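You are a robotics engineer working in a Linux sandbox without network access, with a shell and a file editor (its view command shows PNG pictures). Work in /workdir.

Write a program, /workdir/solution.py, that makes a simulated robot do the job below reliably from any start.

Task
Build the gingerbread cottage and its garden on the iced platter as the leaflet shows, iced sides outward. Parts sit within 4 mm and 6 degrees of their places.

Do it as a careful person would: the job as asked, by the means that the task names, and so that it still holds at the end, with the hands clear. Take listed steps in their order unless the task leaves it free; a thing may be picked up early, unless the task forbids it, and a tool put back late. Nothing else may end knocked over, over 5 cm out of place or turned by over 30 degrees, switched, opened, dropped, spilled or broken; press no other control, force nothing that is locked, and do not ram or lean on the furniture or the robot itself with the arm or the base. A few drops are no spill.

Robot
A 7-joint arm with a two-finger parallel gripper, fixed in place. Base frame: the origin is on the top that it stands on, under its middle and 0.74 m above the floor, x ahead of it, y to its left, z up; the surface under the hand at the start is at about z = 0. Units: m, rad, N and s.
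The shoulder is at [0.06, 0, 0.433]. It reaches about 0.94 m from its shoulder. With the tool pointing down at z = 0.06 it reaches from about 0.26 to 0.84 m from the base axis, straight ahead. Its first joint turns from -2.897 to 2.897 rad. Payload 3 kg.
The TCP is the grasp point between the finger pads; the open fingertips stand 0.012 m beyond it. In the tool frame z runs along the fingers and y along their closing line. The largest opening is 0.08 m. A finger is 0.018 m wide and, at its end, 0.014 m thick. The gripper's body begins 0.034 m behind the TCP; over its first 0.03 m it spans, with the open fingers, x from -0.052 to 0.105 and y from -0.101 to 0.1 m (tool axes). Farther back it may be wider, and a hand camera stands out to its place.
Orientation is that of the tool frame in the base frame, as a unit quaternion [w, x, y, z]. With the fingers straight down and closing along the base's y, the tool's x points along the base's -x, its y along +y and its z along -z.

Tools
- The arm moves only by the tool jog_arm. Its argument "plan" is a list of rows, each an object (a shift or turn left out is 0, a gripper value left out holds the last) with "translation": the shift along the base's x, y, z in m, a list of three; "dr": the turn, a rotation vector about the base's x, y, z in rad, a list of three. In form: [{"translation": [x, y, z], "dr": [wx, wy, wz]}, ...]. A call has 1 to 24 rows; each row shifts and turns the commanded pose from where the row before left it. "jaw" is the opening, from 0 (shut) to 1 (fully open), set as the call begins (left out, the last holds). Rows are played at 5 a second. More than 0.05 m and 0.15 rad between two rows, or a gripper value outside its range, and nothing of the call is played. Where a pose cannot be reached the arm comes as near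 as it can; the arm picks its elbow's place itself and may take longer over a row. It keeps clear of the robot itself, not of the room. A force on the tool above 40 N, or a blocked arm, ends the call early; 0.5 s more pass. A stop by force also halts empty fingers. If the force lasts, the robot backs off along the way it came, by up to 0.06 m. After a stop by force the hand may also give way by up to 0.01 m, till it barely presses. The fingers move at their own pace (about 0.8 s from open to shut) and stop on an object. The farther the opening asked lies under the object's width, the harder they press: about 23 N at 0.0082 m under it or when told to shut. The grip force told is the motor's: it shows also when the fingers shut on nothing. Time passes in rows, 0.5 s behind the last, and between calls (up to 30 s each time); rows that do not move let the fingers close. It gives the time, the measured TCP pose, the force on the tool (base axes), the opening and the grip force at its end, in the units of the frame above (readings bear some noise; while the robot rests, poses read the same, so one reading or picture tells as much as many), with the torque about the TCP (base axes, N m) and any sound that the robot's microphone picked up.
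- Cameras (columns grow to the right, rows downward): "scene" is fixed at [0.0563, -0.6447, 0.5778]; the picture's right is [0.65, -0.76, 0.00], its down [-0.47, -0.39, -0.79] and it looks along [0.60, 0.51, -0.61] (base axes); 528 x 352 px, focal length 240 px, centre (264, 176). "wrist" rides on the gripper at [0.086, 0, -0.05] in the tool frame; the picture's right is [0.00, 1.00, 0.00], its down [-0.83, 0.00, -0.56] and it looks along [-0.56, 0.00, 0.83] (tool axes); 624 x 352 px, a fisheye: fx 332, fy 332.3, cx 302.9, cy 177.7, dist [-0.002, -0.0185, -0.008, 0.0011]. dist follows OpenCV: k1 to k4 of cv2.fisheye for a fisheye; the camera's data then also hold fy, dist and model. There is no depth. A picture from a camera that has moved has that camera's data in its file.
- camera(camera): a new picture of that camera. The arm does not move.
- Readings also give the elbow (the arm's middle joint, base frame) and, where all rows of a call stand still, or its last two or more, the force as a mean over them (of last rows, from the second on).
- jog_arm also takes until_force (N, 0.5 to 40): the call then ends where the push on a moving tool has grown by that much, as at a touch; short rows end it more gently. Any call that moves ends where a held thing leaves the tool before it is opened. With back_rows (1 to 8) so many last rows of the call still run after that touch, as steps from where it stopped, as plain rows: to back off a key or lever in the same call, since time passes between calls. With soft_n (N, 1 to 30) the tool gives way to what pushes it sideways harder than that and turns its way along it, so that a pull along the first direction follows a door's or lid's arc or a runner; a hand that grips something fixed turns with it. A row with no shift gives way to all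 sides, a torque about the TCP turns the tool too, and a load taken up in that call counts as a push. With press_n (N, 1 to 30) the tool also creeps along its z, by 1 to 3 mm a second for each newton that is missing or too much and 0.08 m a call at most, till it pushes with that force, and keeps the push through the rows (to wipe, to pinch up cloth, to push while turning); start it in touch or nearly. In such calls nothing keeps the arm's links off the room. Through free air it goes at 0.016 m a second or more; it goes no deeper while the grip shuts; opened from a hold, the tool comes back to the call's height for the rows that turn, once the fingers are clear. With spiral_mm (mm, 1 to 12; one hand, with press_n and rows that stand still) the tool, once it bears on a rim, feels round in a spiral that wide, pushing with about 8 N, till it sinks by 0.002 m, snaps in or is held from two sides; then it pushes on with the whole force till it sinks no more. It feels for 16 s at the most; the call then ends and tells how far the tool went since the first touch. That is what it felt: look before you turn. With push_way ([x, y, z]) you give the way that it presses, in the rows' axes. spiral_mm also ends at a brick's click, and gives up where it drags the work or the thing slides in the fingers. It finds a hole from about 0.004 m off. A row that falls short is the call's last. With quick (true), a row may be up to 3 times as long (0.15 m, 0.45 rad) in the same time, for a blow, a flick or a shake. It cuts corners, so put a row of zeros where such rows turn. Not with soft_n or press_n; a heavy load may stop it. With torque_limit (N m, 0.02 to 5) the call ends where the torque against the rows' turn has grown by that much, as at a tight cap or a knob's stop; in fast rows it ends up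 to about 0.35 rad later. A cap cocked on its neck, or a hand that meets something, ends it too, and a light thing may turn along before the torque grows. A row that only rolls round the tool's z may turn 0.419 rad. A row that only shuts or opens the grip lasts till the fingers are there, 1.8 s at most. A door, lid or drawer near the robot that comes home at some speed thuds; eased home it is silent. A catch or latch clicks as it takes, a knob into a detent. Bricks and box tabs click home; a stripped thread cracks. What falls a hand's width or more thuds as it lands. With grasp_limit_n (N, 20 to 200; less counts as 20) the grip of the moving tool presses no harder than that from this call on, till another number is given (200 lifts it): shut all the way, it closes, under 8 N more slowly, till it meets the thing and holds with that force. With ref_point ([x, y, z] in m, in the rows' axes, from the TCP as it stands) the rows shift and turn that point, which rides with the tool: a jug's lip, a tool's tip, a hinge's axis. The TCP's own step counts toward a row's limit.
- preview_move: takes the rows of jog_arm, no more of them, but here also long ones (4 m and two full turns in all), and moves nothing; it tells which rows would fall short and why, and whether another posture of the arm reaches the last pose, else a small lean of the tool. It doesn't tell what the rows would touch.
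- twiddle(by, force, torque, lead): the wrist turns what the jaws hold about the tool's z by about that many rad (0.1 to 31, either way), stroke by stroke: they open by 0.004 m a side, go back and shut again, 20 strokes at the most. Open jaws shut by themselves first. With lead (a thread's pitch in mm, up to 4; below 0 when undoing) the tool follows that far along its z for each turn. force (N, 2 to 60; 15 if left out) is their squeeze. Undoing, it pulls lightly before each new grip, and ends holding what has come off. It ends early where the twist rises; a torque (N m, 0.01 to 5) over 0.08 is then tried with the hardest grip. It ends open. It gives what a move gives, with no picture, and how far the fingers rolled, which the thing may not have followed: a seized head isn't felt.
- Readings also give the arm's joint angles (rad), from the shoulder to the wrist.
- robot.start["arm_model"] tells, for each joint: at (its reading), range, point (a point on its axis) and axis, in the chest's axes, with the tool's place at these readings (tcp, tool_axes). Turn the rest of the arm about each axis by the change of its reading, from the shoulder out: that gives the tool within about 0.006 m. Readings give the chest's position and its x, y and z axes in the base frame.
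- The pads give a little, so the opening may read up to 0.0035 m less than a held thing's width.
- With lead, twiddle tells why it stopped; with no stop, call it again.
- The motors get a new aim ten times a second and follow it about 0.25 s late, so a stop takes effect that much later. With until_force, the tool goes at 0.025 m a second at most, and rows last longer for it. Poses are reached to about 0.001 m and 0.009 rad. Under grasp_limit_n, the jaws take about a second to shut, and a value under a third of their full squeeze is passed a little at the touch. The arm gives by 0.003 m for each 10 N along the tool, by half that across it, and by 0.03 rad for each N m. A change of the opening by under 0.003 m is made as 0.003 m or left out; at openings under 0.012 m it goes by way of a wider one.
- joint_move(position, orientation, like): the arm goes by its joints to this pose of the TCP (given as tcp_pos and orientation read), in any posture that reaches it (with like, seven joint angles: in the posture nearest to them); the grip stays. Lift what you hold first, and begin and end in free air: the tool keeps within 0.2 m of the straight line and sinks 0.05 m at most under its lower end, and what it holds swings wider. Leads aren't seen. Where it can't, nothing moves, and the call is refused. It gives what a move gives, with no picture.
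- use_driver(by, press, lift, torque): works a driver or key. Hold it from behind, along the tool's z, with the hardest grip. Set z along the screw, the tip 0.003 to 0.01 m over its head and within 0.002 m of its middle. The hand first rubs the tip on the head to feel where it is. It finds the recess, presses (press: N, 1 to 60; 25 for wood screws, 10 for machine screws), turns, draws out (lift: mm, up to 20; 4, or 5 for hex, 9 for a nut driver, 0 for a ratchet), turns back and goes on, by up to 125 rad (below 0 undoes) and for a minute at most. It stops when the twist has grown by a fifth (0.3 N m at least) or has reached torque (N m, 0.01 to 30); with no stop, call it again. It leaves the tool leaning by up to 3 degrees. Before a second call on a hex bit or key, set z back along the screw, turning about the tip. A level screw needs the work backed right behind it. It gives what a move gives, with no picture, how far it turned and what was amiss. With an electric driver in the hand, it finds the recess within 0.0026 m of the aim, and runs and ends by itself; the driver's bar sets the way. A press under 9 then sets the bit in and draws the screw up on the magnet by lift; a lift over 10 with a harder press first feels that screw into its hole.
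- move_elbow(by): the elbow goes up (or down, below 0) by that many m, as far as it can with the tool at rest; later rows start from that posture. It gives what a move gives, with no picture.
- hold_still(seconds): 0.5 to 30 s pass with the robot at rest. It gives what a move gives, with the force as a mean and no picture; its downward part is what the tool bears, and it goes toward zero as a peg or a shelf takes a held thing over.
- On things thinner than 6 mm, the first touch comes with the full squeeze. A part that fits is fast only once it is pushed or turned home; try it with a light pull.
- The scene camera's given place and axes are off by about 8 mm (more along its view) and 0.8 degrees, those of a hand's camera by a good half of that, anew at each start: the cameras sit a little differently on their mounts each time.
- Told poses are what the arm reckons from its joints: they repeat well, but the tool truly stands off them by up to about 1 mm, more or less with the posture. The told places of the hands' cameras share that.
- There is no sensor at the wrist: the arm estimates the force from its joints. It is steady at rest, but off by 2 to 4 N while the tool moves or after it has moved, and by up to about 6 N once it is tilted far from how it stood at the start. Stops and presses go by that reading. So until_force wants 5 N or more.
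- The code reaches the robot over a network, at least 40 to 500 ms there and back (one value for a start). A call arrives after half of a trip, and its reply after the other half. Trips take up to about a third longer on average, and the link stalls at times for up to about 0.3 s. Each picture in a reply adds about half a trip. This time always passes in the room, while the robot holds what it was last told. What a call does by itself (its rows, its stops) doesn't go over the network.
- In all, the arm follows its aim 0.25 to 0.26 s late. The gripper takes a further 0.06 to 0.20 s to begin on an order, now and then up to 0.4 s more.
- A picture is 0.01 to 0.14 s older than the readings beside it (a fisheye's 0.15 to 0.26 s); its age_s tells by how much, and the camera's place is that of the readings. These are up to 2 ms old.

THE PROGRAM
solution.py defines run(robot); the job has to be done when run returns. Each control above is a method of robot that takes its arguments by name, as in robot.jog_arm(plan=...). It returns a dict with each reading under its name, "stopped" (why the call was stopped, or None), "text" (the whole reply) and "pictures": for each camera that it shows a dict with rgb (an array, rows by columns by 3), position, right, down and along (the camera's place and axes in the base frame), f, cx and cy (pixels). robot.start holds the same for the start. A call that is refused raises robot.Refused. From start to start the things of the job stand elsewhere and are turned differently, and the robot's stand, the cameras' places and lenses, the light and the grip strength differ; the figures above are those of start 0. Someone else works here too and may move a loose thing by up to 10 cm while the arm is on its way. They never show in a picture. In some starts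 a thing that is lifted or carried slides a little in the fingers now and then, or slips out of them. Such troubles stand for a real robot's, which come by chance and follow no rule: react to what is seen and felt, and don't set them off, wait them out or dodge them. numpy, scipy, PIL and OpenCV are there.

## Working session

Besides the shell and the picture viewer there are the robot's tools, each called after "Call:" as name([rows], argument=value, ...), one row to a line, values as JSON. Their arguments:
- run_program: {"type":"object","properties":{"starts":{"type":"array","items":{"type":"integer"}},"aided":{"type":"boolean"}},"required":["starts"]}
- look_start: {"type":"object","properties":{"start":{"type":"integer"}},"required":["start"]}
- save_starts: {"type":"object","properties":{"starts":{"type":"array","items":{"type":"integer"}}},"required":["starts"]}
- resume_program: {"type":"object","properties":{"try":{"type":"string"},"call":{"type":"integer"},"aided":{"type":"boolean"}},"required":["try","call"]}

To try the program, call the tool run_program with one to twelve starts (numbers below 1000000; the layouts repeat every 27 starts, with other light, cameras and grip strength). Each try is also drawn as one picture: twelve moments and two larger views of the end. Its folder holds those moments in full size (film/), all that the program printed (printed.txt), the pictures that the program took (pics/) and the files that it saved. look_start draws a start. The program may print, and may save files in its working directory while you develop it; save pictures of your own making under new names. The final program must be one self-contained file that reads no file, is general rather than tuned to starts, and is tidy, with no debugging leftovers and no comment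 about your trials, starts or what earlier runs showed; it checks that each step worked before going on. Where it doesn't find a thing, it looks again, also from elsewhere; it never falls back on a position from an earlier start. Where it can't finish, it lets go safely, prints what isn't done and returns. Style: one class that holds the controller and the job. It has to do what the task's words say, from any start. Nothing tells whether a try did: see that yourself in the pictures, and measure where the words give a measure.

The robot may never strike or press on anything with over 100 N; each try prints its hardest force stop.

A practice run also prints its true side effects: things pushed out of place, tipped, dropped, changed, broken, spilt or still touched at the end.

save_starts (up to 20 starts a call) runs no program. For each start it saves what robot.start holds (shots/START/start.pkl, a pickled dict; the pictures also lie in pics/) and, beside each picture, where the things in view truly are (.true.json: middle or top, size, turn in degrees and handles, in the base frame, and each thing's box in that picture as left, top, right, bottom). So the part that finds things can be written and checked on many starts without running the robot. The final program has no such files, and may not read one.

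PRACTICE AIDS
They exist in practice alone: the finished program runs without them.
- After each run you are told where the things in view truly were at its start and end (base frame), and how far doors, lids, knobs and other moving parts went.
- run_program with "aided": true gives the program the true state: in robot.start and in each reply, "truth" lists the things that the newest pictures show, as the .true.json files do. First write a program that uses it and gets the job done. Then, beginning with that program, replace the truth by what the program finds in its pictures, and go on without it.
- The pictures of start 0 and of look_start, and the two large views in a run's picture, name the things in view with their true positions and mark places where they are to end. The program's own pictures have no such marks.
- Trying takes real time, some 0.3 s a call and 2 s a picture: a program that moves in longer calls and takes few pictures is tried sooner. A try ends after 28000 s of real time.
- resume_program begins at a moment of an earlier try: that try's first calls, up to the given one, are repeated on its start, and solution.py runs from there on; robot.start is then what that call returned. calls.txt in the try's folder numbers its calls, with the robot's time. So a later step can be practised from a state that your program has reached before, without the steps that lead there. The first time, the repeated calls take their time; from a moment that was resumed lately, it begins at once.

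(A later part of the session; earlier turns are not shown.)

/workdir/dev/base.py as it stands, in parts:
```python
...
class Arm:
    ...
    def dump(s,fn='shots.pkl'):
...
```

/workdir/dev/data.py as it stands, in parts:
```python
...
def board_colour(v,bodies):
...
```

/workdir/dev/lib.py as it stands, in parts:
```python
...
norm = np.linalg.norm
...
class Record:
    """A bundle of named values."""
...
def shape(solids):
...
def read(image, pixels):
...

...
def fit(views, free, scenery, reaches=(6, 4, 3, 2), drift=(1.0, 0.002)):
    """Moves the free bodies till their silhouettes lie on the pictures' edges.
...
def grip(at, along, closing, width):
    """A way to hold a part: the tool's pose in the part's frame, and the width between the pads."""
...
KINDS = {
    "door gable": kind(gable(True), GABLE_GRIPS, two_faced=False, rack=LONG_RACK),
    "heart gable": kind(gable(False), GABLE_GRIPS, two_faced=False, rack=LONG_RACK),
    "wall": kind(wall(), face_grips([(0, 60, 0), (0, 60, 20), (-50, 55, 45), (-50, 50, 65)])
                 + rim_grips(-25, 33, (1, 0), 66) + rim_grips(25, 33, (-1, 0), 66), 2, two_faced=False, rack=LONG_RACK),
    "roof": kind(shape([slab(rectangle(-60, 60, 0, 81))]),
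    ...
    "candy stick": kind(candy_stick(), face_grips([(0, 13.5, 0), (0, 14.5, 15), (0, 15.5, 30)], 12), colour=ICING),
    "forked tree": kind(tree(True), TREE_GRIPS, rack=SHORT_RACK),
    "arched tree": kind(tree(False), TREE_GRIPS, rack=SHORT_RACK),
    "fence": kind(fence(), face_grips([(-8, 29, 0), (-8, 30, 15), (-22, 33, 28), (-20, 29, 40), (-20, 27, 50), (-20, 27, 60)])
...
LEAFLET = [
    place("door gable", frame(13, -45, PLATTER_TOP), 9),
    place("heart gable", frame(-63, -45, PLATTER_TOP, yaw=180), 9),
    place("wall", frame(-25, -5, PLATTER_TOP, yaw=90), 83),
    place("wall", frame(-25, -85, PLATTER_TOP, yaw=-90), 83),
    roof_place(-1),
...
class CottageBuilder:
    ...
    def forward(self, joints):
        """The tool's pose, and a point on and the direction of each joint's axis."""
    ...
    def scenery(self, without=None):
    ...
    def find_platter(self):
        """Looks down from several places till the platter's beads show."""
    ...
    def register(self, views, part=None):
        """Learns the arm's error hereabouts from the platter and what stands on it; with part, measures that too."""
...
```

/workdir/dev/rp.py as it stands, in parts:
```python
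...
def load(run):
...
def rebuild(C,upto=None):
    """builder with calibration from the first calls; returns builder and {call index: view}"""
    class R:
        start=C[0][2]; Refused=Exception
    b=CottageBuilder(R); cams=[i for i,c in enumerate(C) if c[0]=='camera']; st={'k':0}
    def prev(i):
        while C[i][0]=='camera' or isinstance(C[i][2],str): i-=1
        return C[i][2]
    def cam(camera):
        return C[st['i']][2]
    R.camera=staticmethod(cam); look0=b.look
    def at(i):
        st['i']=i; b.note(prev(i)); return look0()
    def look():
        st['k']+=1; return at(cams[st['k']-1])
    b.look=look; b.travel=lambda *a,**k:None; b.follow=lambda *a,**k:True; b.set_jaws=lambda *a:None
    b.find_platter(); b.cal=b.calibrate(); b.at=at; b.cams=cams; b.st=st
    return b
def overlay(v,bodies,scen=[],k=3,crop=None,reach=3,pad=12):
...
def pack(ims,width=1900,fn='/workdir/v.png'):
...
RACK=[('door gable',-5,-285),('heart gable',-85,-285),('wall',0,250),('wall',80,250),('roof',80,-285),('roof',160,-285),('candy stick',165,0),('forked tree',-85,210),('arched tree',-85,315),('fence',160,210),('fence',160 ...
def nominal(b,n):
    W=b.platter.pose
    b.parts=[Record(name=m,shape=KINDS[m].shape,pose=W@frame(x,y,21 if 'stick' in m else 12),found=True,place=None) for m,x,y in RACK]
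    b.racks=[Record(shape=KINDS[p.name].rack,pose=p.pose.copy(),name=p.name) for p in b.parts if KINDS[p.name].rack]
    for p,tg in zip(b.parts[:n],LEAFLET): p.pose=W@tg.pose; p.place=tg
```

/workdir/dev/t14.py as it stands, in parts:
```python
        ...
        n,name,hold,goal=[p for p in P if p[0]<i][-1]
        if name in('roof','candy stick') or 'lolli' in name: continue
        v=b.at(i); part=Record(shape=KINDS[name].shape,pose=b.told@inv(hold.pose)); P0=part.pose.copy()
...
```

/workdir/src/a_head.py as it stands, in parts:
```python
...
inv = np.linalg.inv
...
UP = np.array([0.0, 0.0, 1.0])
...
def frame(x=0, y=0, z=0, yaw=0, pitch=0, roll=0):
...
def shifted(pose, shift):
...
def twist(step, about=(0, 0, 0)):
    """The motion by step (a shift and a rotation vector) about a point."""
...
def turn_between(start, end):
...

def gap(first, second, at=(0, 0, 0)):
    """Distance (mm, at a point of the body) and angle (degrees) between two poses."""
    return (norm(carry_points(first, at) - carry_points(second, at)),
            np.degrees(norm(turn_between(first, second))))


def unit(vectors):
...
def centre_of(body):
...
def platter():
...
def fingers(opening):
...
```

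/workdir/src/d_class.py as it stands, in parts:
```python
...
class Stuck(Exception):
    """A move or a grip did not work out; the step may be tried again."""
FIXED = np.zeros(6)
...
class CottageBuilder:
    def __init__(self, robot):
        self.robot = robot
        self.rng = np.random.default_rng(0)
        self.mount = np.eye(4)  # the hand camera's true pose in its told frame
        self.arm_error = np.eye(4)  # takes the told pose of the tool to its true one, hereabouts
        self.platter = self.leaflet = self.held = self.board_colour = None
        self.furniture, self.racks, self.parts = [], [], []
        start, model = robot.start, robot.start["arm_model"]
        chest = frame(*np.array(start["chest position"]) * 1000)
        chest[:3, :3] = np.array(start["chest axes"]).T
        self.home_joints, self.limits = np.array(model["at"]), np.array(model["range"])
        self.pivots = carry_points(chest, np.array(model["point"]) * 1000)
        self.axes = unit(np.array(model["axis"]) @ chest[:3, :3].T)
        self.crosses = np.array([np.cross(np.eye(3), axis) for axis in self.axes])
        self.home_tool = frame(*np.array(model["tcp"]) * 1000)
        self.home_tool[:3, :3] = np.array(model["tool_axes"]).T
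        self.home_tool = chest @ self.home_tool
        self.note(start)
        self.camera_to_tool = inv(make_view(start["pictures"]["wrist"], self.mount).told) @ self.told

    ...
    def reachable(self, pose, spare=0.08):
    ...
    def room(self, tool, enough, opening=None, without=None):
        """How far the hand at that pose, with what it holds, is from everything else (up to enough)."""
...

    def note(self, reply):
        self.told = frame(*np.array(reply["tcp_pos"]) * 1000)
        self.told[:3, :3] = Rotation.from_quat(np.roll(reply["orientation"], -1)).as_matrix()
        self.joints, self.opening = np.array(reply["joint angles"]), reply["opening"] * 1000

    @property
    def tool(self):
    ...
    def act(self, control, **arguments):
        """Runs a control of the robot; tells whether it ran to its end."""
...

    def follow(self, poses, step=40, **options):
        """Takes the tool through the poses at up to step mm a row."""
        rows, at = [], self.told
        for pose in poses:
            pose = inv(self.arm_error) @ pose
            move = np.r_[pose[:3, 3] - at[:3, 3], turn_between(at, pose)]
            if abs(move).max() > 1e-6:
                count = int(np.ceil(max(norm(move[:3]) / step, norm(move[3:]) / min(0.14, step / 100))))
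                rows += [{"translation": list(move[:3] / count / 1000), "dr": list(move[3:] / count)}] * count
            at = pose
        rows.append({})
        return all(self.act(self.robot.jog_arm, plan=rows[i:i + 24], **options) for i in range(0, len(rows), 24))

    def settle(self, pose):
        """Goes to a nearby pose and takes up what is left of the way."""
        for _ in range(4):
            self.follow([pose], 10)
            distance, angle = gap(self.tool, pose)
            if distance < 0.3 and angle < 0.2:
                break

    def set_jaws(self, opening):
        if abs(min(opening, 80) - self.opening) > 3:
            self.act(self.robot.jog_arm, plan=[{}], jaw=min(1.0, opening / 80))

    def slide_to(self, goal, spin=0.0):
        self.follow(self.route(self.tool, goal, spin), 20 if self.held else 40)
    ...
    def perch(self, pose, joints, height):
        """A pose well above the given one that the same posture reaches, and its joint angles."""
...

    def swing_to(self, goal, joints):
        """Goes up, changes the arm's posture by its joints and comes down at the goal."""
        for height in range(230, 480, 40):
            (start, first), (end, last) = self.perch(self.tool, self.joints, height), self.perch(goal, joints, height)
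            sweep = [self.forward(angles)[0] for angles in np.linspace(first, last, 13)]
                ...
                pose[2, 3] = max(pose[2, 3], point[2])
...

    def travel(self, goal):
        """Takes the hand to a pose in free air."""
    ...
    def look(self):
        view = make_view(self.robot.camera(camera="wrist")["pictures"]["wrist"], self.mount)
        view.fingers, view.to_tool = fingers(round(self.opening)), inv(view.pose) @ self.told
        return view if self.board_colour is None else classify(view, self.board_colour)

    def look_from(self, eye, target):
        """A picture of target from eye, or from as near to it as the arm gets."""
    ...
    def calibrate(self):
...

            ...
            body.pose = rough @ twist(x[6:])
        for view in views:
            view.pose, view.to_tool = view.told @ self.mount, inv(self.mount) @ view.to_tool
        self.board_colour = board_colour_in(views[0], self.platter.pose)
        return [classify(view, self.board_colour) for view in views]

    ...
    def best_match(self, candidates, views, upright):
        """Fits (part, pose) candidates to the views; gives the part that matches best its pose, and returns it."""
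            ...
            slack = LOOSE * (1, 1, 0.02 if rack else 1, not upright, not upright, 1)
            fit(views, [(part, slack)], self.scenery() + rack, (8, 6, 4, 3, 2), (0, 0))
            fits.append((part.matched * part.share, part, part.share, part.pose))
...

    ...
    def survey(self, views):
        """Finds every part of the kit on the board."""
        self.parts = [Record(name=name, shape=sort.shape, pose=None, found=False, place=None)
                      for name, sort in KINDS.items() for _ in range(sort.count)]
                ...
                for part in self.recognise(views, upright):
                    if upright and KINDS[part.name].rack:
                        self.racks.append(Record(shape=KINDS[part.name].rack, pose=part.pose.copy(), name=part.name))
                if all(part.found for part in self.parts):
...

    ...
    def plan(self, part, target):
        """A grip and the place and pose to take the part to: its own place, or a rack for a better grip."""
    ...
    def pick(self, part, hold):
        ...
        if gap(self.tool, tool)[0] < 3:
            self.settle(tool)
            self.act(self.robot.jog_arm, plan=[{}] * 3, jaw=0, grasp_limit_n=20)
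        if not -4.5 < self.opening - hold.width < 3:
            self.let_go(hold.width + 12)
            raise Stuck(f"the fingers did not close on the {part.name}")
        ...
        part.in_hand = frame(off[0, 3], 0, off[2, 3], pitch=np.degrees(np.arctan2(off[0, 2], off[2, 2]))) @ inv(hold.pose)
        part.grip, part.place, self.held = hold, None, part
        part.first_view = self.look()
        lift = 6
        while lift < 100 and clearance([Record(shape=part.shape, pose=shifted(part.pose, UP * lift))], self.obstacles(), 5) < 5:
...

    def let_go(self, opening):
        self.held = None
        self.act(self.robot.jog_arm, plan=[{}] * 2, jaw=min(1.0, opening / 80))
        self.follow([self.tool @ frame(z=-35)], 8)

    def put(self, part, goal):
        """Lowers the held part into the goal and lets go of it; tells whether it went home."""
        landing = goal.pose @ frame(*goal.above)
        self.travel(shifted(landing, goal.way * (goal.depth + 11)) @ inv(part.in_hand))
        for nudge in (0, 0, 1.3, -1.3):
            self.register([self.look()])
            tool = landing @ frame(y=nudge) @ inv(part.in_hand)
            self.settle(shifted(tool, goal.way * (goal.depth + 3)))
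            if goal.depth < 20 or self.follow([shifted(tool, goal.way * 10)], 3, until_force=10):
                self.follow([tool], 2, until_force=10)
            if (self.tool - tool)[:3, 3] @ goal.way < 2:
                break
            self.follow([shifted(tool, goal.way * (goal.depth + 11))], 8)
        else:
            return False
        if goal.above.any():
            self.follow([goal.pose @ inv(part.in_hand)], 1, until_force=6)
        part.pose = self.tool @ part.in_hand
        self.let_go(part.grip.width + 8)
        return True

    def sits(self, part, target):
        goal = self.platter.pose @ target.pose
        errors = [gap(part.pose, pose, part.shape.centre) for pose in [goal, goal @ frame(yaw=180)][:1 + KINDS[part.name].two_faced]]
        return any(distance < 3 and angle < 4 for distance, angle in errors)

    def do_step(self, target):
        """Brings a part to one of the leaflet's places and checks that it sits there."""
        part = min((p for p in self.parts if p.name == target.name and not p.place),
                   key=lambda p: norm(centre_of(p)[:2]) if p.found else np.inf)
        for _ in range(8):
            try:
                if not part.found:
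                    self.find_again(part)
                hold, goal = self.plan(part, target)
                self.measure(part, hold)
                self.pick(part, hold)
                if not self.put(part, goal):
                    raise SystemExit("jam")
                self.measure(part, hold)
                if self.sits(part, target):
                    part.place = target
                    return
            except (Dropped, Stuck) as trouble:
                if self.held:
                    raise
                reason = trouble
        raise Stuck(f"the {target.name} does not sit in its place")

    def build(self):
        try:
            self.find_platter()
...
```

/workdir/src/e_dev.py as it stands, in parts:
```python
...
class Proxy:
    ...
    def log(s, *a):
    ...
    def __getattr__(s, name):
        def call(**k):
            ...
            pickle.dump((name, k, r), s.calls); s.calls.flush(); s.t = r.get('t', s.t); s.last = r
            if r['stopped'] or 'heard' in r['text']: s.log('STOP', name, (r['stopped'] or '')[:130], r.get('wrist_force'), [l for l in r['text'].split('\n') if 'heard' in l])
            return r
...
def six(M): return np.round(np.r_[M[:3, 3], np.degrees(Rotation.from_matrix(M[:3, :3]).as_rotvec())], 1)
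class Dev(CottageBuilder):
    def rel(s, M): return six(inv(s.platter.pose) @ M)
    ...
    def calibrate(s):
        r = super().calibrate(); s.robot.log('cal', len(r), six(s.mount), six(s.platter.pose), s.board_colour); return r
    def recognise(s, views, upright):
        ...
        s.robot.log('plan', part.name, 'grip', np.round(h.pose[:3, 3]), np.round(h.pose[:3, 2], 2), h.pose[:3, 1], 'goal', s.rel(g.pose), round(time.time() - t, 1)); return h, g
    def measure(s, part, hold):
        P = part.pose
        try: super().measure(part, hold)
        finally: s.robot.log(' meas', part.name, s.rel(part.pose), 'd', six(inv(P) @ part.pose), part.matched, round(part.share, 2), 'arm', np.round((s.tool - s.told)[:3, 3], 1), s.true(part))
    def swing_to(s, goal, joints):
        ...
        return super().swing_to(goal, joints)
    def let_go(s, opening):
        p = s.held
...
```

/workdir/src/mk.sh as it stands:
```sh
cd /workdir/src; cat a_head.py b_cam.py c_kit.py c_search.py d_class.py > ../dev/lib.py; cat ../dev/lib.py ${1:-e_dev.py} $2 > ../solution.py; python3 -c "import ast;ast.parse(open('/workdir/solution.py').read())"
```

```bash
cd /workdir/dev; cat ../runs/013_start22/log.txt | cut -c1-400; cat > t19.py <<'EOF'
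exec(open('rp.py').read())
C=load('013_start22')
class R:
    start=C[0][2]; Refused=Exception
b=CottageBuilder(R)
for i,(n,k,r) in enumerate(C[:17]):
    if n=='joint_move':
        q=np.array(k['like']); print(i,'from',j,'to',q.round(2), 'REF' if isinstance(r,str) else np.array(r['joint angles']))
        sw=[b.forward(a)[0][:3,3] for a in np.linspace(j,q,13)]; print(np.round(sw).astype(int).T, [round(norm(s-p)) for s,p in zip(sw,np.linspace(sw[0],sw[-1],13))])
    if not isinstance(r,str) and 'joint angles' in r: j=np.array(r['joint angles'])
print(b.limits.T)
EOF
python3 t19.py; grep -c REFUSED ../runs/01[23]*/log.txt
```

```text
[14 24] REFUSED joint_move it found no way there; nothing moved
[15 26] end 24
7 from [ 0.69  0.28 -0.23  2.24  0.26  0.95  0.27] to [ 0.54  0.26 -0.05  2.26  0.21  1.02  0.76] [ 0.53  0.26 -0.04  2.26  0.21  1.02  0.77]
[[478 476 473 471 469 466 464 462 460 457 455 453 451]
 [233 233 233 234 234 234 234 235 235 235 235 236 236]
 [229 229 229 229 229 229 229 229 229 229 230 230 230]] [0, 0, 0, 1, 1, 1, 1, 1, 1, 1, 0, 0, 0]
8 from [ 0.53  0.26 -0.04  2.26  0.21  1.02  0.77] to [ 0.67  0.24 -0.17  2.29  0.18  1.    1.22] [ 0.66  0.24 -0.15  2.29  0.17  1.    1.23]
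[[451 450 450 449 449 448 447 447 446 446 445 445 444]
 [235 235 235 234 234 234 233 233 233 232 232 232 231]
 [229 229 229 229 229 229 229 229 230 230 230 230 230]] [0, 0, 0, 0, 0, 0, 0, 0, 0, 0, 0, 0, 0]
9 from [ 0.66  0.24 -0.15  2.29  0.17  1.    1.23] to [ 1.19  0.29 -0.65  2.3   0.24  0.9   1.6 ] [ 1.15  0.28 -0.61  2.31  0.22  0.89  1.61]
[[444 445 446 447 448 449 451 452 454 455 457 459 461]
 [231 232 232 233 233 234 235 235 236 237 238 239 240]
 [230 229 227 226 226 225 225 225 226 226 227 228 230]] [0, 2, 3, 4, 5, 5, 5, 5, 5, 4, 3, 2, 0]
10 from [ 1.15  0.28 -0.61  2.31  0.22  0.89  1.61] to [ 1.88  0.8  -1.27  2.26  0.92  0.92  1.57] [ 1.87  0.77 -1.26  2.26  0.89  0.9   1.59]
[[460 457 455 453 453 455 457 460 464 469 474 479 484]
 [240 240 240 240 241 242 243 246 250 255 262 271 282]
 [230 219 210 202 197 193 192 192 195 200 208 218 230]] [0, 13, 23, 32, 39, 43, 45, 44, 41, 35, 26, 15, 0]
14 from [ 1.87  0.76 -1.25  2.27  0.88  0.89  1.59] to [ 0.77  0.19 -0.28  2.39  0.04  0.78  1.32] REF
[[483 478 471 464 458 453 449 448 448 450 454 459 466]
 [282 264 249 238 230 224 220 218 217 216 215 214 212]
 [230 211 196 184 177 173 173 175 181 190 201 215 230]] [0, 23, 42, 55, 64, 68, 68, 65, 57, 47, 34, 18, 0]
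[[-2.86 -1.73 -2.86  0.1  -2.86 -0.58 -3.65]
 [ 2.86  1.73  2.86  3.04  2.86  3.12  2.08]]
../runs/012_start1/log.txt:0
../runs/012_start2/log.txt:0
../runs/012_start4/log.txt:0
../runs/013_start10/log.txt:0
../runs/013_start11/log.txt:0
../runs/013_start12/log.txt:0
../runs/013_start14/log.txt:0
../runs/013_start22/log.txt:1
../runs/013_start23/log.txt:0
../runs/013_start3/log.txt:0
../runs/013_start5/log.txt:0
../runs/013_start6/log.txt:0
../runs/013_start7/log.txt:0
../runs/013_start8/log.txt:0
../runs/013_start9/log.txt:0
```

```bash
cd /workdir/dev; grep -h "roof" ../runs/013_start3/log.txt | sed -n '5,14p' | cut -c1-200; cat > t20.py <<'EOF'
exec(open('rp.py').read())
import re
ims=[]
for run in sys.argv[1:]:
    C=load(run); b=rebuild(C); nominal(b,6)
    L=[l for l in open(glob.glob(f'/workdir/runs/{run}*/log.txt')[0]) if 'meas roof' in l]; n=int(re.match(r'\[(\d+)',L[3])[1]); print(L[3][:150])
    views=[b.at(i) for i in [j for j in b.cams if j<=n][-2:]]; part=b.parts[5]
    b.register(views)
    print(part.matched,part.share)
    ims+=[overlay(v,[part],b.scenery(part),k=2,crop=(130,0,500,352)) for v in views]
pack(ims,1500)
EOF
python3 t20.py 013_start3 013_start8
```

```text
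[224 415]  meas roof [ -24.9 -106.3   85.5  -35.1  -35.   -85.1] d [-0.7 -0.8 -0.9 -0.   0.1 -0. ] 161 0.78 arm [ 0.  -0.5 -0. ] true [-25. -77. 115.] y0.0 t45
[224 415] plan roof grip [  0. -59.  55.] [ 0.    0.67 -0.74] [1. 0. 0.] goal [-25.   15.8  86.8  35.2 -35.2  84.9] 0.6
[233 430]  meas roof [ 159.4 -285.6   11.     0.    -0.2   -0. ] d [-0.3 -1.1 -1.   0.  -0.2 -0. ] 120 0.92 arm [0.1 0.  0. ] true [ 160. -285.   53.] y90.0 t0
[258 472]  meas roof [-25.5  10.6  83.3  32.8 -33.   86.1] d [-6.3  0.7  1.3  0.1  2.9  0.6] 84 0.57 arm [-0.5 -0.2  0.6] true [-25. -13. 115.] y-180.0 t45
[258 472] plan roof grip [  0. -59.  55.] [ 0.    0.67 -0.74] [1. 0. 0.] goal [-25.   15.8  86.8  35.2 -35.2  84.9] 0.2
[262 477]  meas roof [-25.4  10.5  81.4  31.5 -31.6  86.5] d [-1.4 -0.1 -1.4  0.1  1.8  0.1] 84 0.63 arm [-0.2  0.   0.3] true [-25. -13. 115.] y-180.0 t45
[286 513]  meas roof [-24.9  10.2  83.7  33.2 -33.   86. ] d [-5.9  0.7  1.6  0.2  2.7  0.4] 94 0.64 arm [-0.4  0.3  0.4] true [-24. -14. 115.] y180.0 t45
[286 513] plan roof grip [  0. -59.  55.] [ 0.    0.67 -0.74] [1. 0. 0.] goal [-25.   15.8  86.8  35.2 -35.2  84.9] 0.2
[290 518]  meas roof [-24.9  10.4  81.5  31.8 -31.6  86.3] d [-1.3 -0.1 -1.7 -0.   1.8 -0. ] 110 0.71 arm [0.1 0.1 0.1] true [-24. -14. 115.] y180.0 t45
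[314 553]  meas roof [-23.6  10.5  83.2  32.5 -33.1  85.6] d [-6.2 -1.5  0.2 -0.4  2.8  0.4] 86 0.64 arm [-0.1  0.2  0.1] true [-24. -14. 115.] y180.0 t45
[258 472]  meas roof [-25.5  10.6  83.3  32.8 -33.   86.1] d [-6.3  0.7  1.3  0.1  2.9  0.6] 84 0.57 arm [-0.5 -0.2  0.6] true [-25. -13. 115.] y-180.
44 0.3013698630136986
[267 452]  meas roof [-23.4   9.8  89.1  36.6 -36.2  86. ] d [-3.8 -2.   5.3  0.5 -1.4  1.5] 74 0.51 arm [-0.6  0.   0. ] true [-23. -13. 115.] y-179.
37 0.26811594202898553
```

View /workdir/v.png

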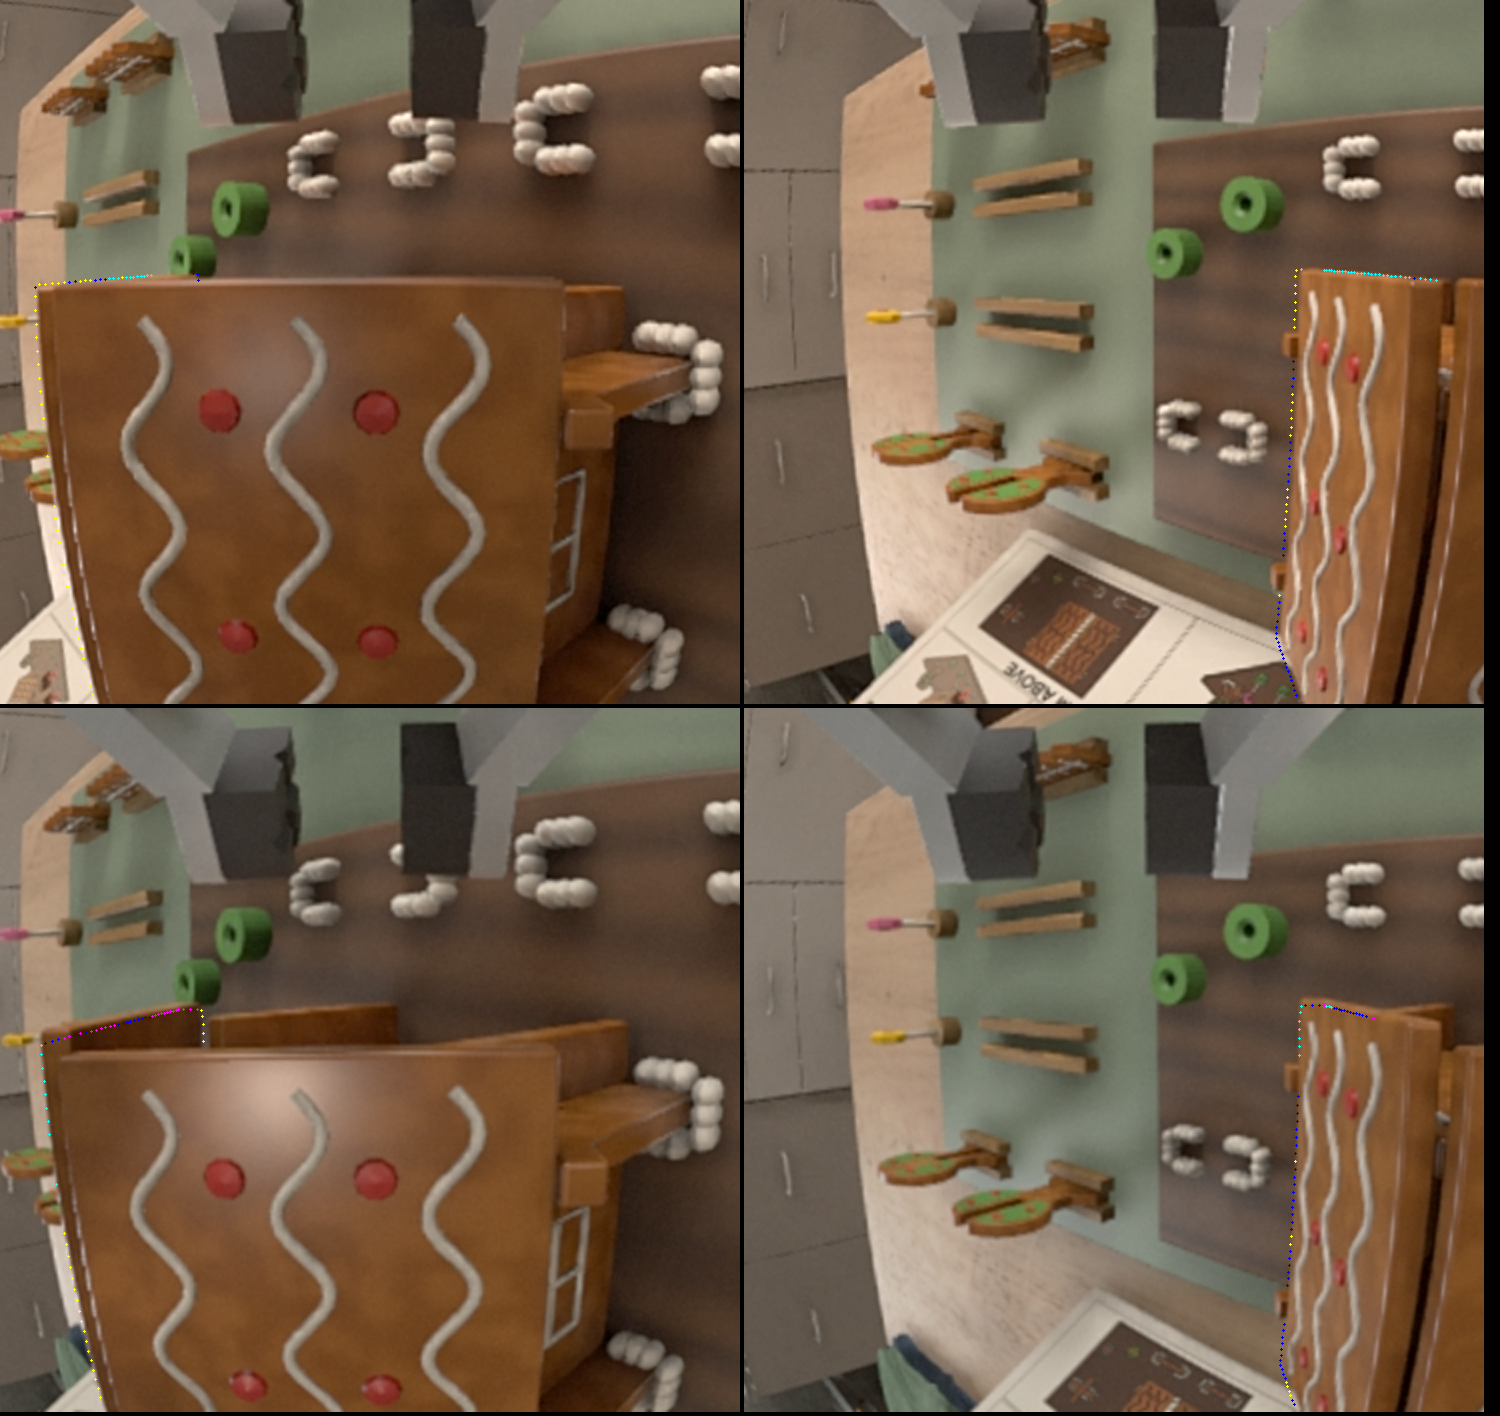

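```bash
cd /workdir; cp -r src src_v1; python3 - <<'EOF'
import re
p='src/d_class.py'; s=open(p).read()
def rep(a,b,cnt=1):
    global s
    assert s.count(a)>=1,a
    s=s.replace(a,b,cnt)
def method(name,new):
    global s
    m=re.search(r'    def '+name+r'\(.*?(?=\n    def |\n    @|\n    # ---|\Z)',s,re.S); assert m,name
    s=s[:m.start()]+new.strip('\n')+('\n' if new.strip() else '')+s[m.end()+(0 if new.strip() else 1):]
rep('''        self.arm_error = np.eye(4)  # takes''','''        self.offset = np.zeros(3)  # from the tool's told place to where the camera's told place puts it
        self.arm_error = np.eye(4)  # takes''')
method('note','''
    def note(self, reply):
        self.aim = self.told = frame(*np.array(reply["tcp_pos"]) * 1000 + self.offset)
        self.told[:3, :3] = Rotation.from_quat(np.roll(reply["orientation"], -1)).as_matrix()
        self.joints, self.opening = np.array(reply["joint angles"]), reply["opening"] * 1000
''')
method('follow','''
    def follow(self, poses, step=40, **options):
        """Takes the tool through the poses at up to step mm a row; tells whether nothing stopped it."""
        rows, aim = [], self.aim
        for pose in poses:
            pose = inv(self.arm_error) @ pose
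            move = motion(aim, pose)
            if abs(move).max() > 1e-6:
                count = int(np.ceil(max(norm(move[:3]) / step, norm(move[3:]) / min(0.14, step / 100))))
                rows += [{"translation": list(move[:3] / count / 1000), "dr": list(move[3:] / count)}] * count
            aim = pose
        rows += [{}] * (1 if rows else 3)
        if not all(self.act(self.robot.jog_arm, plan=rows[i:i + 24], **options) for i in range(0, len(rows), 24)):
            return False
        distance, angle = gap(self.told, aim)
        if distance < 1.5 and angle < 0.8:  # the joints' own play is not worth chasing in full
            self.aim = twist(0.6 * motion(self.told, aim), self.told[:3, 3]) @ self.told
        return True
''')
method('settle','')
method('set_jaws','''
    def set_jaws(self, opening):
        if abs(min(opening, 80) - self.opening) > 3:
            self.follow([], jaw=min(1.0, opening / 80))
''')
method('swing_to','''
    def hop(self, joints, splits=3):
        """Goes to these joint angles, in shorter moves where a long one is refused."""
        pose = self.forward(joints)[0]
        try:
            self.act(self.robot.joint_move, position=list(pose[:3, 3] / 1000), like=list(joints),
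                     orientation=list(np.roll(Rotation.from_matrix(pose[:3, :3]).as_quat(), 1)))
        except Stuck:
            if not splits:
                raise
            self.hop((self.joints + joints) / 2, splits - 1)
            self.hop(joints, splits - 1)

    def swing_to(self, goal, joints):
        """Goes up, changes the arm's posture by its joints and comes down at the goal."""
        for height in range(230, 520, 40):
            (start, first), (_, last) = self.perch(self.tool, self.joints, height), self.perch(goal, joints, height)
            if all(self.room(self.forward(angles)[0], 35) >= 35 for angles in np.linspace(first, last, 13)):
                if gap(self.tool, start)[0] > 5:
                    self.slide_to(start)
                self.hop(last)
                break
        return self.slide_to(goal)
''')
rep('''        view.fingers, view.to_tool = fingers(round(self.opening)), inv(view.pose) @ self.told
''','''        view.fingers, view.hand, view.to_tool = fingers(round(self.opening)), self.told, inv(view.pose) @ self.told
''')
rep('''        for view in views:
            view.pose, view.to_tool = view.told @ self.mount, inv(self.mount) @ view.to_tool
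''','''        rows = np.concatenate([np.c_[view.hand[:3, :3], np.eye(3)] for view in views] + [0.3 * np.eye(6)[3:]])
        apart = np.concatenate([(view.told - view.hand)[:3, 3] for view in views] + [np.zeros(3)])
        self.offset = np.linalg.lstsq(rows, apart, rcond=None)[0][3:]
        self.aim = self.told = shifted(self.told, self.offset)
        for view in views:
            view.pose = view.told @ self.mount
            view.to_tool = inv(view.pose) @ shifted(view.hand, self.offset)
''')
rep('self.scenery() + rack, (8','self.scenery(part) + rack, (8')
rep('found=False, place=None)','found=False, place=None, home=None, views=[])')
rep('''                    if upright and KINDS[part.name].rack:
''','''                    part.home = part.pose
                    if upright and KINDS[part.name].rack:
''')
method('measure','''
    def locate(self, part, views):
        """Fits a part's pose to new views and to those taken since it was last touched."""
        before = part.pose
        part.views += views
        self.register(part.views, part)
        if part.share < 0.7:
            leans = [before @ frame(z=7, pitch=pitch, roll=roll) @ frame(z=-7) for pitch, roll in product((-11, 0, 11), repeat=2)]
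            self.best_match(product([part], [part.pose] + leans), part.views, False)
            self.register(part.views, part)
        fit(views, [(part, FIXED)], self.scenery(part), ())
        if part.share < 0.4:
            part.pose, part.found, part.views = before, False, []
            raise Stuck(f"the {part.name} is not where it was")

    def inspect(self, part):
        """Measures a part's pose from above."""
        face, foot = part.pose[:3, 0] * (1 if part.pose[2, 0] > -0.3 else -1), part.pose[:3, 1]
        eyes = [centre_of(part) + 185 * unit(UP + out * face + along * foot) for out, along in ((0.45, -0.45), (0.45, 0.45), (-0.3, 0))]
        self.locate(part, [self.look_from(eye, centre_of(part)) for eye in eyes])

    def measure(self, part, hold):
        """Measures a part's pose from both sides of where the hand takes it."""
        views = []
        for side in sorted((-55, 55), key=lambda y: gap(self.tool, part.pose @ hold.pose @ frame(y=y))[0]):
            for back, rise in ((55, 0), (55, 30), (80, 40), (60, 80), (100, 80)):
                pose = shifted(part.pose @ hold.pose @ frame(y=side, z=-back), UP * rise)
                if self.room(pose, 12) >= 12 and self.reachable(pose):
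                    self.travel(pose)
                    views.append(self.look())
                    break
            else:
                views.append(self.look_from(centre_of(part) + 200 * UP + side * (part.pose @ hold.pose)[:3, 1], centre_of(part)))
        self.locate(part, views)
''')
rep('''            self.settle(tool)
            self.act(self.robot.jog_arm, plan=[{}] * 3, jaw=0, grasp_limit_n=20)
''','''            self.follow([], jaw=0, grasp_limit_n=20)
''')
rep('''        if not -4.5 < self.opening - hold.width < 3:
''','''        part.views = []
        if not -4.5 < self.opening - hold.width < 3:
''')
method('let_go','''
    def let_go(self, opening):
        self.held = None
        self.follow([], jaw=min(1.0, opening / 80))
        self.follow([self.tool @ frame(z=-35)], 8)
''')
method('put','''
    def put(self, part, goal):
        """Lowers the held part into the goal and lets go of it; tells whether it went home."""
        landing = goal.pose @ frame(*goal.above)

        def tool(height, nudge=0.0):
            return shifted(landing @ frame(y=nudge), goal.way * height) @ inv(part.in_hand)

        self.travel(tool(goal.depth + 11))
        self.register([self.look()])
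        height = goal.depth + 3
        for nudge in (0, 1.2, -1.2, 2.4, -2.4):
            self.follow([tool(height, nudge)], 5)
            if height < 20 or self.follow([tool(10, nudge)], 3, until_force=10):
                self.follow([tool(0, nudge)], 2, until_force=10)
            height = (self.tool - tool(0))[:3, 3] @ goal.way
            if height < 2.5:
                break
            height += 4
            self.follow([tool(height, nudge)], 2)
        else:
            self.follow([tool(height), tool(goal.depth + 11)], 4)
            return False
        if goal.above.any():
            self.follow([goal.pose @ inv(part.in_hand)], 1, until_force=6)
        part.pose = self.tool @ part.in_hand
        self.let_go(part.grip.width + 8)
        return True

    def put_back(self, part):
        """Sets the held part down where it was found at first."""
        home = min((part.home, part.home @ frame(yaw=180)), key=lambda pose: gap(pose, part.taken_from)[1])
        self.travel(shifted(home, UP * 35) @ inv(part.in_hand))
        self.follow([home @ inv(part.in_hand)], 2, until_force=8)
        part.pose = self.tool @ part.in_hand
        self.let_go(part.grip.width + 8)
''')
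rep('part.grip, part.place, self.held = hold, None, part\n        part.first_view = self.look()\n','part.grip, part.place, part.taken_from, self.held = hold, None, part.pose, part\n')
method('do_step','''
    def do_step(self, target):
        """Brings a part to one of the leaflet's places and checks that it sits there."""
        part = min((p for p in self.parts if p.name == target.name and not p.place),
                   key=lambda p: norm(centre_of(p)[:2]) if p.found else np.inf)
        reason = "it does not stay there"
        for _ in range(10):
            try:
                if self.held:
                    self.put_back(part)
                if not part.found:
                    self.find_again(part)
                hold, goal = self.plan(part, target)
                self.measure(part, hold)
                self.pick(part, hold)
                if not self.put(part, goal):
                    raise Stuck("it does not go home")
                self.inspect(part)
                if self.sits(part, target):
                    part.place = target
                    return
            except (Dropped, Stuck) as trouble:
                reason = trouble
        raise Stuck(f"the {target.name} is not in its place: {reason}")
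''')
open(p,'w').write(s)
p='src/a_head.py'; s=open(p).read()
rep('''def gap(first''','''def motion(start, end):
    return np.r_[(end - start)[:3, 3], turn_between(start, end)]


def gap(first''')
open(p,'w').write(s)
p='src/e_dev.py'; s=open(p).read()
rep('''    def measure(s, part, hold):
        P = part.pose
        try: super().measure(part, hold)
''','''    def locate(s, part, views):
        P = part.pose
        try: super().locate(part, views)
''')
rep("six(s.platter.pose), s.board_colour)","six(s.platter.pose), s.board_colour.round(), s.offset.round(1))")
rep('''    def let_go(s, opening):''','''    def pick(s, part, hold):
        super().pick(part, hold)
        if s.robot.last['gripper_force'] > 23: s.robot.log(' GRIPF', s.robot.last['gripper_force'])
    def put_back(s, part):
        s.robot.log('PUTBACK', part.name); super().put_back(part)
    def find_again(s, part):
        s.robot.log('LOST', part.name); super().find_again(part)
    def let_go(s, opening):''')
open(p,'w').write(s)
EOF
sed -i 's/found=True,place=None)/found=True,place=None,views=[])/' dev/rp.py; cat >> dev/rp.py <<'EOF'
    for p,(m,x,y) in zip(b.parts,RACK): p.home=W@frame(x,y,21 if 'stick' in m else 12)
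EOF
sh src/mk.sh; grep -n "def settle\|settle" src/d_class.py; cd dev; python3 - <<'EOF'
exec(open('rp.py').read())
for run in ('013_start10','013_start9','013_start12'):
    C=load(run); b=rebuild(C); print(b.offset)
    print(np.array([inv(v.pose@v.to_tool)@v.told for v in [b.at(i) for i in b.cams[6:]]])[:,:3,3].std(0))
for run in ('013_start14','013_start3'):
    C=load(run); print([(round(r['opening']*1000,1),r['gripper_force']) for n,k,r in C if n=='jog_arm' and k.get('jaw')==0])
EOF
```

```text
[ 0.17  0.98 -0.26]
[0.18 0.2  0.14]
[-0.67  0.63 -0.69]
[0.14 0.18 0.2 ]
[ 0.59  0.45 -0.92]
[0.18 0.17 0.31]
[(6.9, 18.3), (6.9, 28.0), (6.9, 26.4), (6.7, 27.3), (6.7, 27.3), (6.5, 27.4), (6.9, 19.9), (6.9, 23.7), (8.4, 23.9), (6.5, 25.3), (6.5, 26.0), (10.9, 17.7), (6.9, 18.4), (6.7, 17.3), (5.7, 17.7), (6.1, 25.0), (6.1, 26.6), (5.7, 18.2), (5.3, 17.4), (6.3, 23.7), (5.9, 17.5), (5.5, 18.6), (5.3, 18.7), (5.3, 18.4), (5.0, 19.0), (5.0, 18.8), (5.0, 18.2)]
[(6.4, 27.4), (6.7, 26.5), (6.4, 26.0), (6.7, 26.4), (7.0, 28.5), (6.4, 27.0), (6.7, 22.3), (6.7, 19.6), (7.0, 23.4), (6.4, 25.8), (7.0, 21.0), (6.7, 24.7), (6.7, 22.6)]
```

```bash
cd /workdir/dev; python3 - <<'EOF'
exec(open('rp.py').read())
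for run in ('013_start14','013_start11'):
    C=load(run); J=[i for i,(n,k,r) in enumerate(C) if n=='jog_arm' and k.get('jaw')==0]
    for i in J[:3]+J[-9:-4]:
        print(i,round(C[i-1][2]['opening']*1000,1),[(round(r['opening']*1000,1),r['gripper_force']) for n,k,r in C[i:i+9] if n=='jog_arm'])
EOF
cd ..; grep -v "^\S* \S*  found" runs/013_start11/log.txt | grep -A30 "plan yellow" | cut -c1-190 | head -40
```

```text
75 23.9 [(6.9, 18.3), (6.9, 18.5), (6.9, 17.9), (6.9, 17.9), (6.9, 18.1), (6.9, 17.6), (6.9, 17.8)]
104 26.0 [(6.9, 28.0), (6.9, 27.1), (6.9, 27.5), (6.9, 27.8), (6.9, 28.2), (6.9, 27.3), (6.9, 27.5)]
139 26.0 [(6.9, 26.4), (6.9, 25.4), (6.9, 25.5), (6.9, 26.2), (6.9, 25.7), (6.9, 25.8), (6.9, 25.4)]
622 18.7 [(5.3, 17.4), (5.3, 18.7), (5.3, 17.7), (5.3, 18.1), (5.3, 18.0), (5.3, 18.5), (5.3, 17.9)]
654 25.2 [(6.3, 23.7), (6.3, 23.9), (6.3, 24.5), (6.3, 23.9), (6.3, 23.8), (6.3, 24.1), (6.3, 24.5)]
682 25.2 [(5.9, 17.5), (5.9, 17.9), (5.9, 17.4), (5.9, 17.8), (5.9, 18.2), (5.9, 18.2), (5.9, 18.4)]
712 24.8 [(5.5, 18.6), (5.5, 18.3), (5.5, 18.9), (5.5, 18.4), (5.5, 17.7), (5.5, 18.4), (5.5, 18.2)]
739 24.6 [(5.3, 18.7), (5.3, 18.3), (5.3, 18.1), (5.3, 17.8), (5.3, 17.6), (5.3, 18.0), (5.3, 18.3)]
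75 24.1 [(6.9, 30.5), (6.9, 30.2), (6.9, 30.0), (6.9, 30.7), (6.9, 30.7), (6.9, 30.6), (6.9, 30.6)]
102 25.7 [(7.6, 19.4), (7.6, 19.2), (7.6, 18.6), (7.6, 18.8), (7.6, 18.5), (7.6, 19.0), (7.6, 19.2)]
135 26.4 [(6.3, 32.4), (6.3, 32.4), (6.3, 32.5), (6.3, 32.4), (6.3, 32.4), (6.3, 32.4), (6.3, 32.0)]
389 20.5 [(7.3, 26.3), (7.3, 26.7), (7.3, 26.3), (7.3, 26.2), (7.3, 26.4), (7.3, 26.2), (7.3, 26.7)]
421 26.4 [(5.9, 18.4), (5.9, 17.9), (5.9, 17.9), (5.9, 18.1), (5.9, 19.1), (5.9, 18.0), (5.9, 18.4)]
449 26.1 [(5.6, 17.1), (5.6, 17.1), (5.6, 16.8), (5.6, 17.1), (5.6, 17.0), (5.6, 16.8), (5.6, 16.8)]
487 24.8 [(6.9, 20.4), (6.9, 20.8), (6.9, 20.5), (6.9, 20.8), (6.9, 20.0), (6.9, 20.7), (6.9, 20.5)]
523 25.1 [(6.3, 18.1), (6.3, 17.9), (6.3, 17.4), (6.3, 17.7), (6.3, 17.7), (6.3, 17.9), (6.3, 17.8)]
[465 742] plan yellow lollipop grip [ 0.  0. 57.] [ 0.  0. -1.] [1. 0. 0.] goal [60. 75. 24.  0. -0.  0.] 0.7
[479 772]  meas yellow lollipop [ -0.3 360.3  12.3   0.2   0.    0.9] d [ 0.1  0.2  0.3  0.2  0.  -2.3] 99 0.82 arm [ 0.   0.  -0.1] true [  1. 359.  46.] y90.0 t0
[498 806]  release [59.7 75.6 24.1  0.1  0.1 -0.1] [0.2, -0.2, 0.3] arm [ 0.5 -0.2  0.1] 252 true [59. 74. 58.] y90.0 t1
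[504 813]  meas yellow lollipop [59.3 75.3 23.7 -0.2 -0.4  0.1] d [-0.4 -0.3 -0.4 -0.3 -0.5  0.3] 100 0.81 arm [ 0.3 -0.2 -0. ] true [59. 74. 58.] y90.0 t1
[504 813] plan pink lollipop grip [ 0.  0. 57.] [ 0.  0. -1.] [-1.  0.  0.] goal [ 40. 118.  24.   0.  -0.   0.] 1.0
[515 830]  meas pink lollipop [ 80.1 359.3  11.7  -0.6  -0.5  -1.8] d [ 0.4 -0.8 -0.3 -0.6 -0.5 -2.4] 69 0.63 arm [-0.1 -0.   0. ] true [ 81. 359.  46.] y90.0 t0
[532 856]  release [ 40.3 118.2  24.5  -0.    0.1   0.1] [0.5, 0.2, 1.4] arm [ 0.6  0.3 -0.4] 164 true [ 40. 118.  59.] y90.0 t0
[538 864]  meas pink lollipop [ 39.2 118.2  22.9   7.7   3.6   0.5] d [-1.1 -0.  -1.7  7.7  3.4  0.4] 52 0.46 arm [ 0.3  0.1 -0.4] true [ 42. 113.  58.] y91.0 t10
[538 864] plan pink lollipop grip [ 0.  0. 57.] [ 0.  0. -1.] [1. 0. 0.] goal [ 40. 118.  24.   0.  -0.   0.] 0.5
[544 875]  meas pink lollipop [ 39.9 118.4  24.1   7.8   2.2   3. ] d [ 0.6  0.4  1.2  0.  -1.2  2.6] 91 0.75 arm [ 0.8 -0.4 -0.2] true [ 42. 113.  58.] y91.0 t10
[561 898]  release [ 39.7 117.3  23.8   0.1   0.1  -0.1] [-0.6, 0.8, 0.7] arm [ 0.4 -0.5 -0.4] 164 true [ 40. 117.  58.] y90.0 t0
[567 906]  meas pink lollipop [ 39.7 117.3  23.8   0.1   0.1  -0.1] d [ 0.  0.  0.  0.  0. -0.] 22 0.19 arm [ 0.6 -0.3 -0.1] true [ 47. 115.  57.] y89.0 t15
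[586 931] recognise 5 False 6.0
[586 931] plan pink lollipop grip [ 0.  0. 57.] [ 0.  0. -1.] [1. 0. 0.] goal [ 40. 118.  24.   0.  -0.   0.] 0.5
[594 950]  meas pink lollipop [ 38.1 119.3  24.5   3.8  15.4  -2. ] d [-0.3  0.   0.5 -0.5  1.1 -1.8] 73 0.6 arm [ 0.5 -0.1 -0.6] true [ 47. 115.  57.] y89.0 t15
[610 973]  release [ 40.5 117.5  24.3  -0.1   0.   -0.1] [-0.7, 1.5, 1.6] arm [ 0.6 -0.6 -0.2] 166 true [ 40. 117.  58.] y90.0 t1
[616 981]  meas pink lollipop [ 40.8 118.8  24.3  -6.9   1.9  -1.6] d [ 0.3  1.3  0.  -6.9  1.9 -1.5] 58 0.49 arm [ 0.3 -0.3 -0.6] true [ 43. 121.  58.] y89.0 t10
[616 981] plan pink lollipop grip [ 0.  0. 57.] [ 0.  0. -1.] [1. 0. 0.] goal [ 40. 118.  24.   0.  -0.   0.] 0.7
[620 986]  meas pink lollipop [ 39.8 118.4  22.9  -7.7   4.   -4. ] d [-1.  -0.3 -1.5 -0.8  2.2 -2.3] 61 0.51 arm [ 0.4 -0.7 -0.5] true [ 43. 121.  58.] y89.0 t10
[637 1010]  release [ 40.2 118.   23.2  -0.3  -0.4  -0.1] [0.2, 1.4, 0.4] arm [ 0.6 -0.4 -0.3] 170 true [ 40. 117.  58.] y90.0 t1
[643 1018]  meas pink lollipop [ 40.2 118.   23.2  -0.3  -0.4  -0.1] d [ 0.  0.  0. -0. -0. -0.] 9 0.08 arm [ 0.8 -0.5 -0.1] true [ 48. 119.  57.] y92.0 t18
[662 1042] recognise 5 False 6.1
[662 1042] plan pink lollipop grip [ 0.  0. 57.] [ 0.   -0.26 -0.97] [1. 0. 0.] goal [ 40. 118.  24.   0.  -0.   0.] 0.4
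[667 1059]  meas pink lollipop [ 45.  150.6  30.2  32.5  11.3  -4.4] d [ 0.  0. -0. -0. -0. -0.] 41 0.25 arm [ 0.4 -0.  -0.6] true [ 48. 119.  57.] y92.0 t18
[689 1090] recognise 5 False 5.8
[689 1090] plan pink lollipop grip [ 0.  0. 57.] [ 0.   -0.57 -0.82] [1. 0. 0.] goal [ 40. 118.  24.   0.  -0.   0.] 0.2
[698 1107]  meas pink lollipop [  53.3   65.8   79.9  -16.2 -124.4 -116. ] d [ 0.  0.  0. -0. -0.  0.] 42 0.37 arm [ 0.  -0.4  0. ] true [ 48. 119.  57.] y92.0 t18
[713 1129] recognise 5 False 5.9
[713 1129] plan pink lollipop grip [ 0.  0. 57.] [ 0.   -0.42 -0.91] [1. 0. 0.] goal [ 40. 118.  24.   0.  -0.   0.] 0.3
[718 1145]  meas pink lollipop [ 46.6 160.4  37.8  46.   10.1  -3.8] d [ 0.  0. -0. -0. -0.  0.] 43 0.26 arm [ 0.3  0.2 -0.7] true [ 48. 119.  57.] y92.0 t18
[740 1175] recognise 5 False 6.7
```

```bash
cd /workdir; cat > src/x2.py <<'EOF'

RACK=[('door gable',-5,-285),('heart gable',-85,-285),('wall',0,250),('wall',80,250),('roof',80,-285),('roof',160,-285),('candy stick',165,0),('forked tree',-85,210),('arched tree',-85,315),('fence',160,210),('fence',160,315),('yellow lollipop',0,360),('pink lollipop',80,360)]
def nominal(b):
    W=b.platter.pose
    b.parts=[Record(name=m,shape=KINDS[m].shape,pose=W@frame(x,y,21 if 'stick' in m else 12),found=True,place=None,views=[]) for m,x,y in RACK]
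    for p in b.parts: p.home=p.pose
    b.racks=[Record(shape=KINDS[p.name].rack,pose=p.pose.copy(),name=p.name) for p in b.parts if KINDS[p.name].rack]
def tr(P,name):
    t=P.last['truth']; t=t if isinstance(t,list) else t['things']; c=[x for x in t if all(w in x['name'] for w in name.split())]
    return c[0] if c else {'tilt':-1}
def run(robot):
    np.set_printoptions(suppress=True, linewidth=200); P = Proxy(robot); b = Dev(P); out=[]
    b.find_platter(); b.calibrate(); nominal(b); rng=np.random.default_rng(int(abs(b.mount[0,3])*1e4))
    for part,target in zip(b.parts[11:],LEAFLET[11:]):
        fails=0
        for n in range(9):
            try:
                if not part.found:
                    fails+=1
                    if fails>2: break
                    t=tr(P,part.name); h=b.platter.pose@target.pose@frame(z=7); z=unit(np.array(t['centre'])*1000-h[:3,3])
                    if t['tilt']>25 or z[2]<.9: break
                    x=unit(np.cross(h[:3,1],z)); h[:3,:3]=np.array([x,np.cross(z,x),z]).T; part.pose=h@frame(z=-7); part.found=True; P.log('SEED')
                hold,goal=b.plan(part,target); b.measure(part,hold); t0=tr(P,part.name)['tilt']
                lean=np.degrees(np.arccos(part.pose[2,2]))
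                if lean<2.5: part.pose=frame(*centre_of(part),np.degrees(np.arctan2(part.pose[1,0],part.pose[0,0])))@frame(*-part.shape.centre)
                b.pick(part,hold); g=(P.last['opening'],P.last['gripper_force'])
                tool=lambda h: shifted(goal.pose,UP*h)@inv(part.in_hand)
                b.travel(tool(25)); b.register([b.look()]); i0=P.n
                mode=rng.choice(['gap','zero','press','hard','relax']); op=rng.choice([10.5,15,15,25])
                b.follow([tool(17)],5); b.follow([tool(3)],2,until_force=10)
                b.follow([tool({'gap':1.5,'zero':0,'press':-1.2,'hard':-3.5,'relax':-3}[mode])],1)
                if mode=='relax': b.follow([tool(0)],1)
                b.look(); i1=P.n; t1=tr(P,part.name); F=P.last.get('wrist_force'); part.pose=b.tool@part.in_hand; rel=b.rel(part.pose)
                b.held=None; b.follow([],jaw=op/80); b.look(); t2=tr(P,part.name)['tilt']
                b.set_jaws(15); b.follow([b.tool@frame(z=-35)],8)
                out.append(dict(name=part.name,n=n,t0=t0,mode=str(mode),op=op,i0=i0,i1=i1,t1=t1,t2=t2,rel=rel,g=g,in_hand=part.in_hand,hold=hold.pose,err=b.arm_error))
                try: b.inspect(part)
                finally:
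                    out[-1]['t3']=tr(P,part.name); P.log('TRIAL',t0,mode,op,rel,t1['tilt'],t2,out[-1]['t3']['tilt']); pickle.dump(out,open('out.pkl','wb'))
            except (Stuck,Dropped) as e:
                P.log('TROUBLE',repr(e))
                if b.held: return
EOF
sh src/mk.sh e_dev.py x2.py
```

```text
(no output)
```

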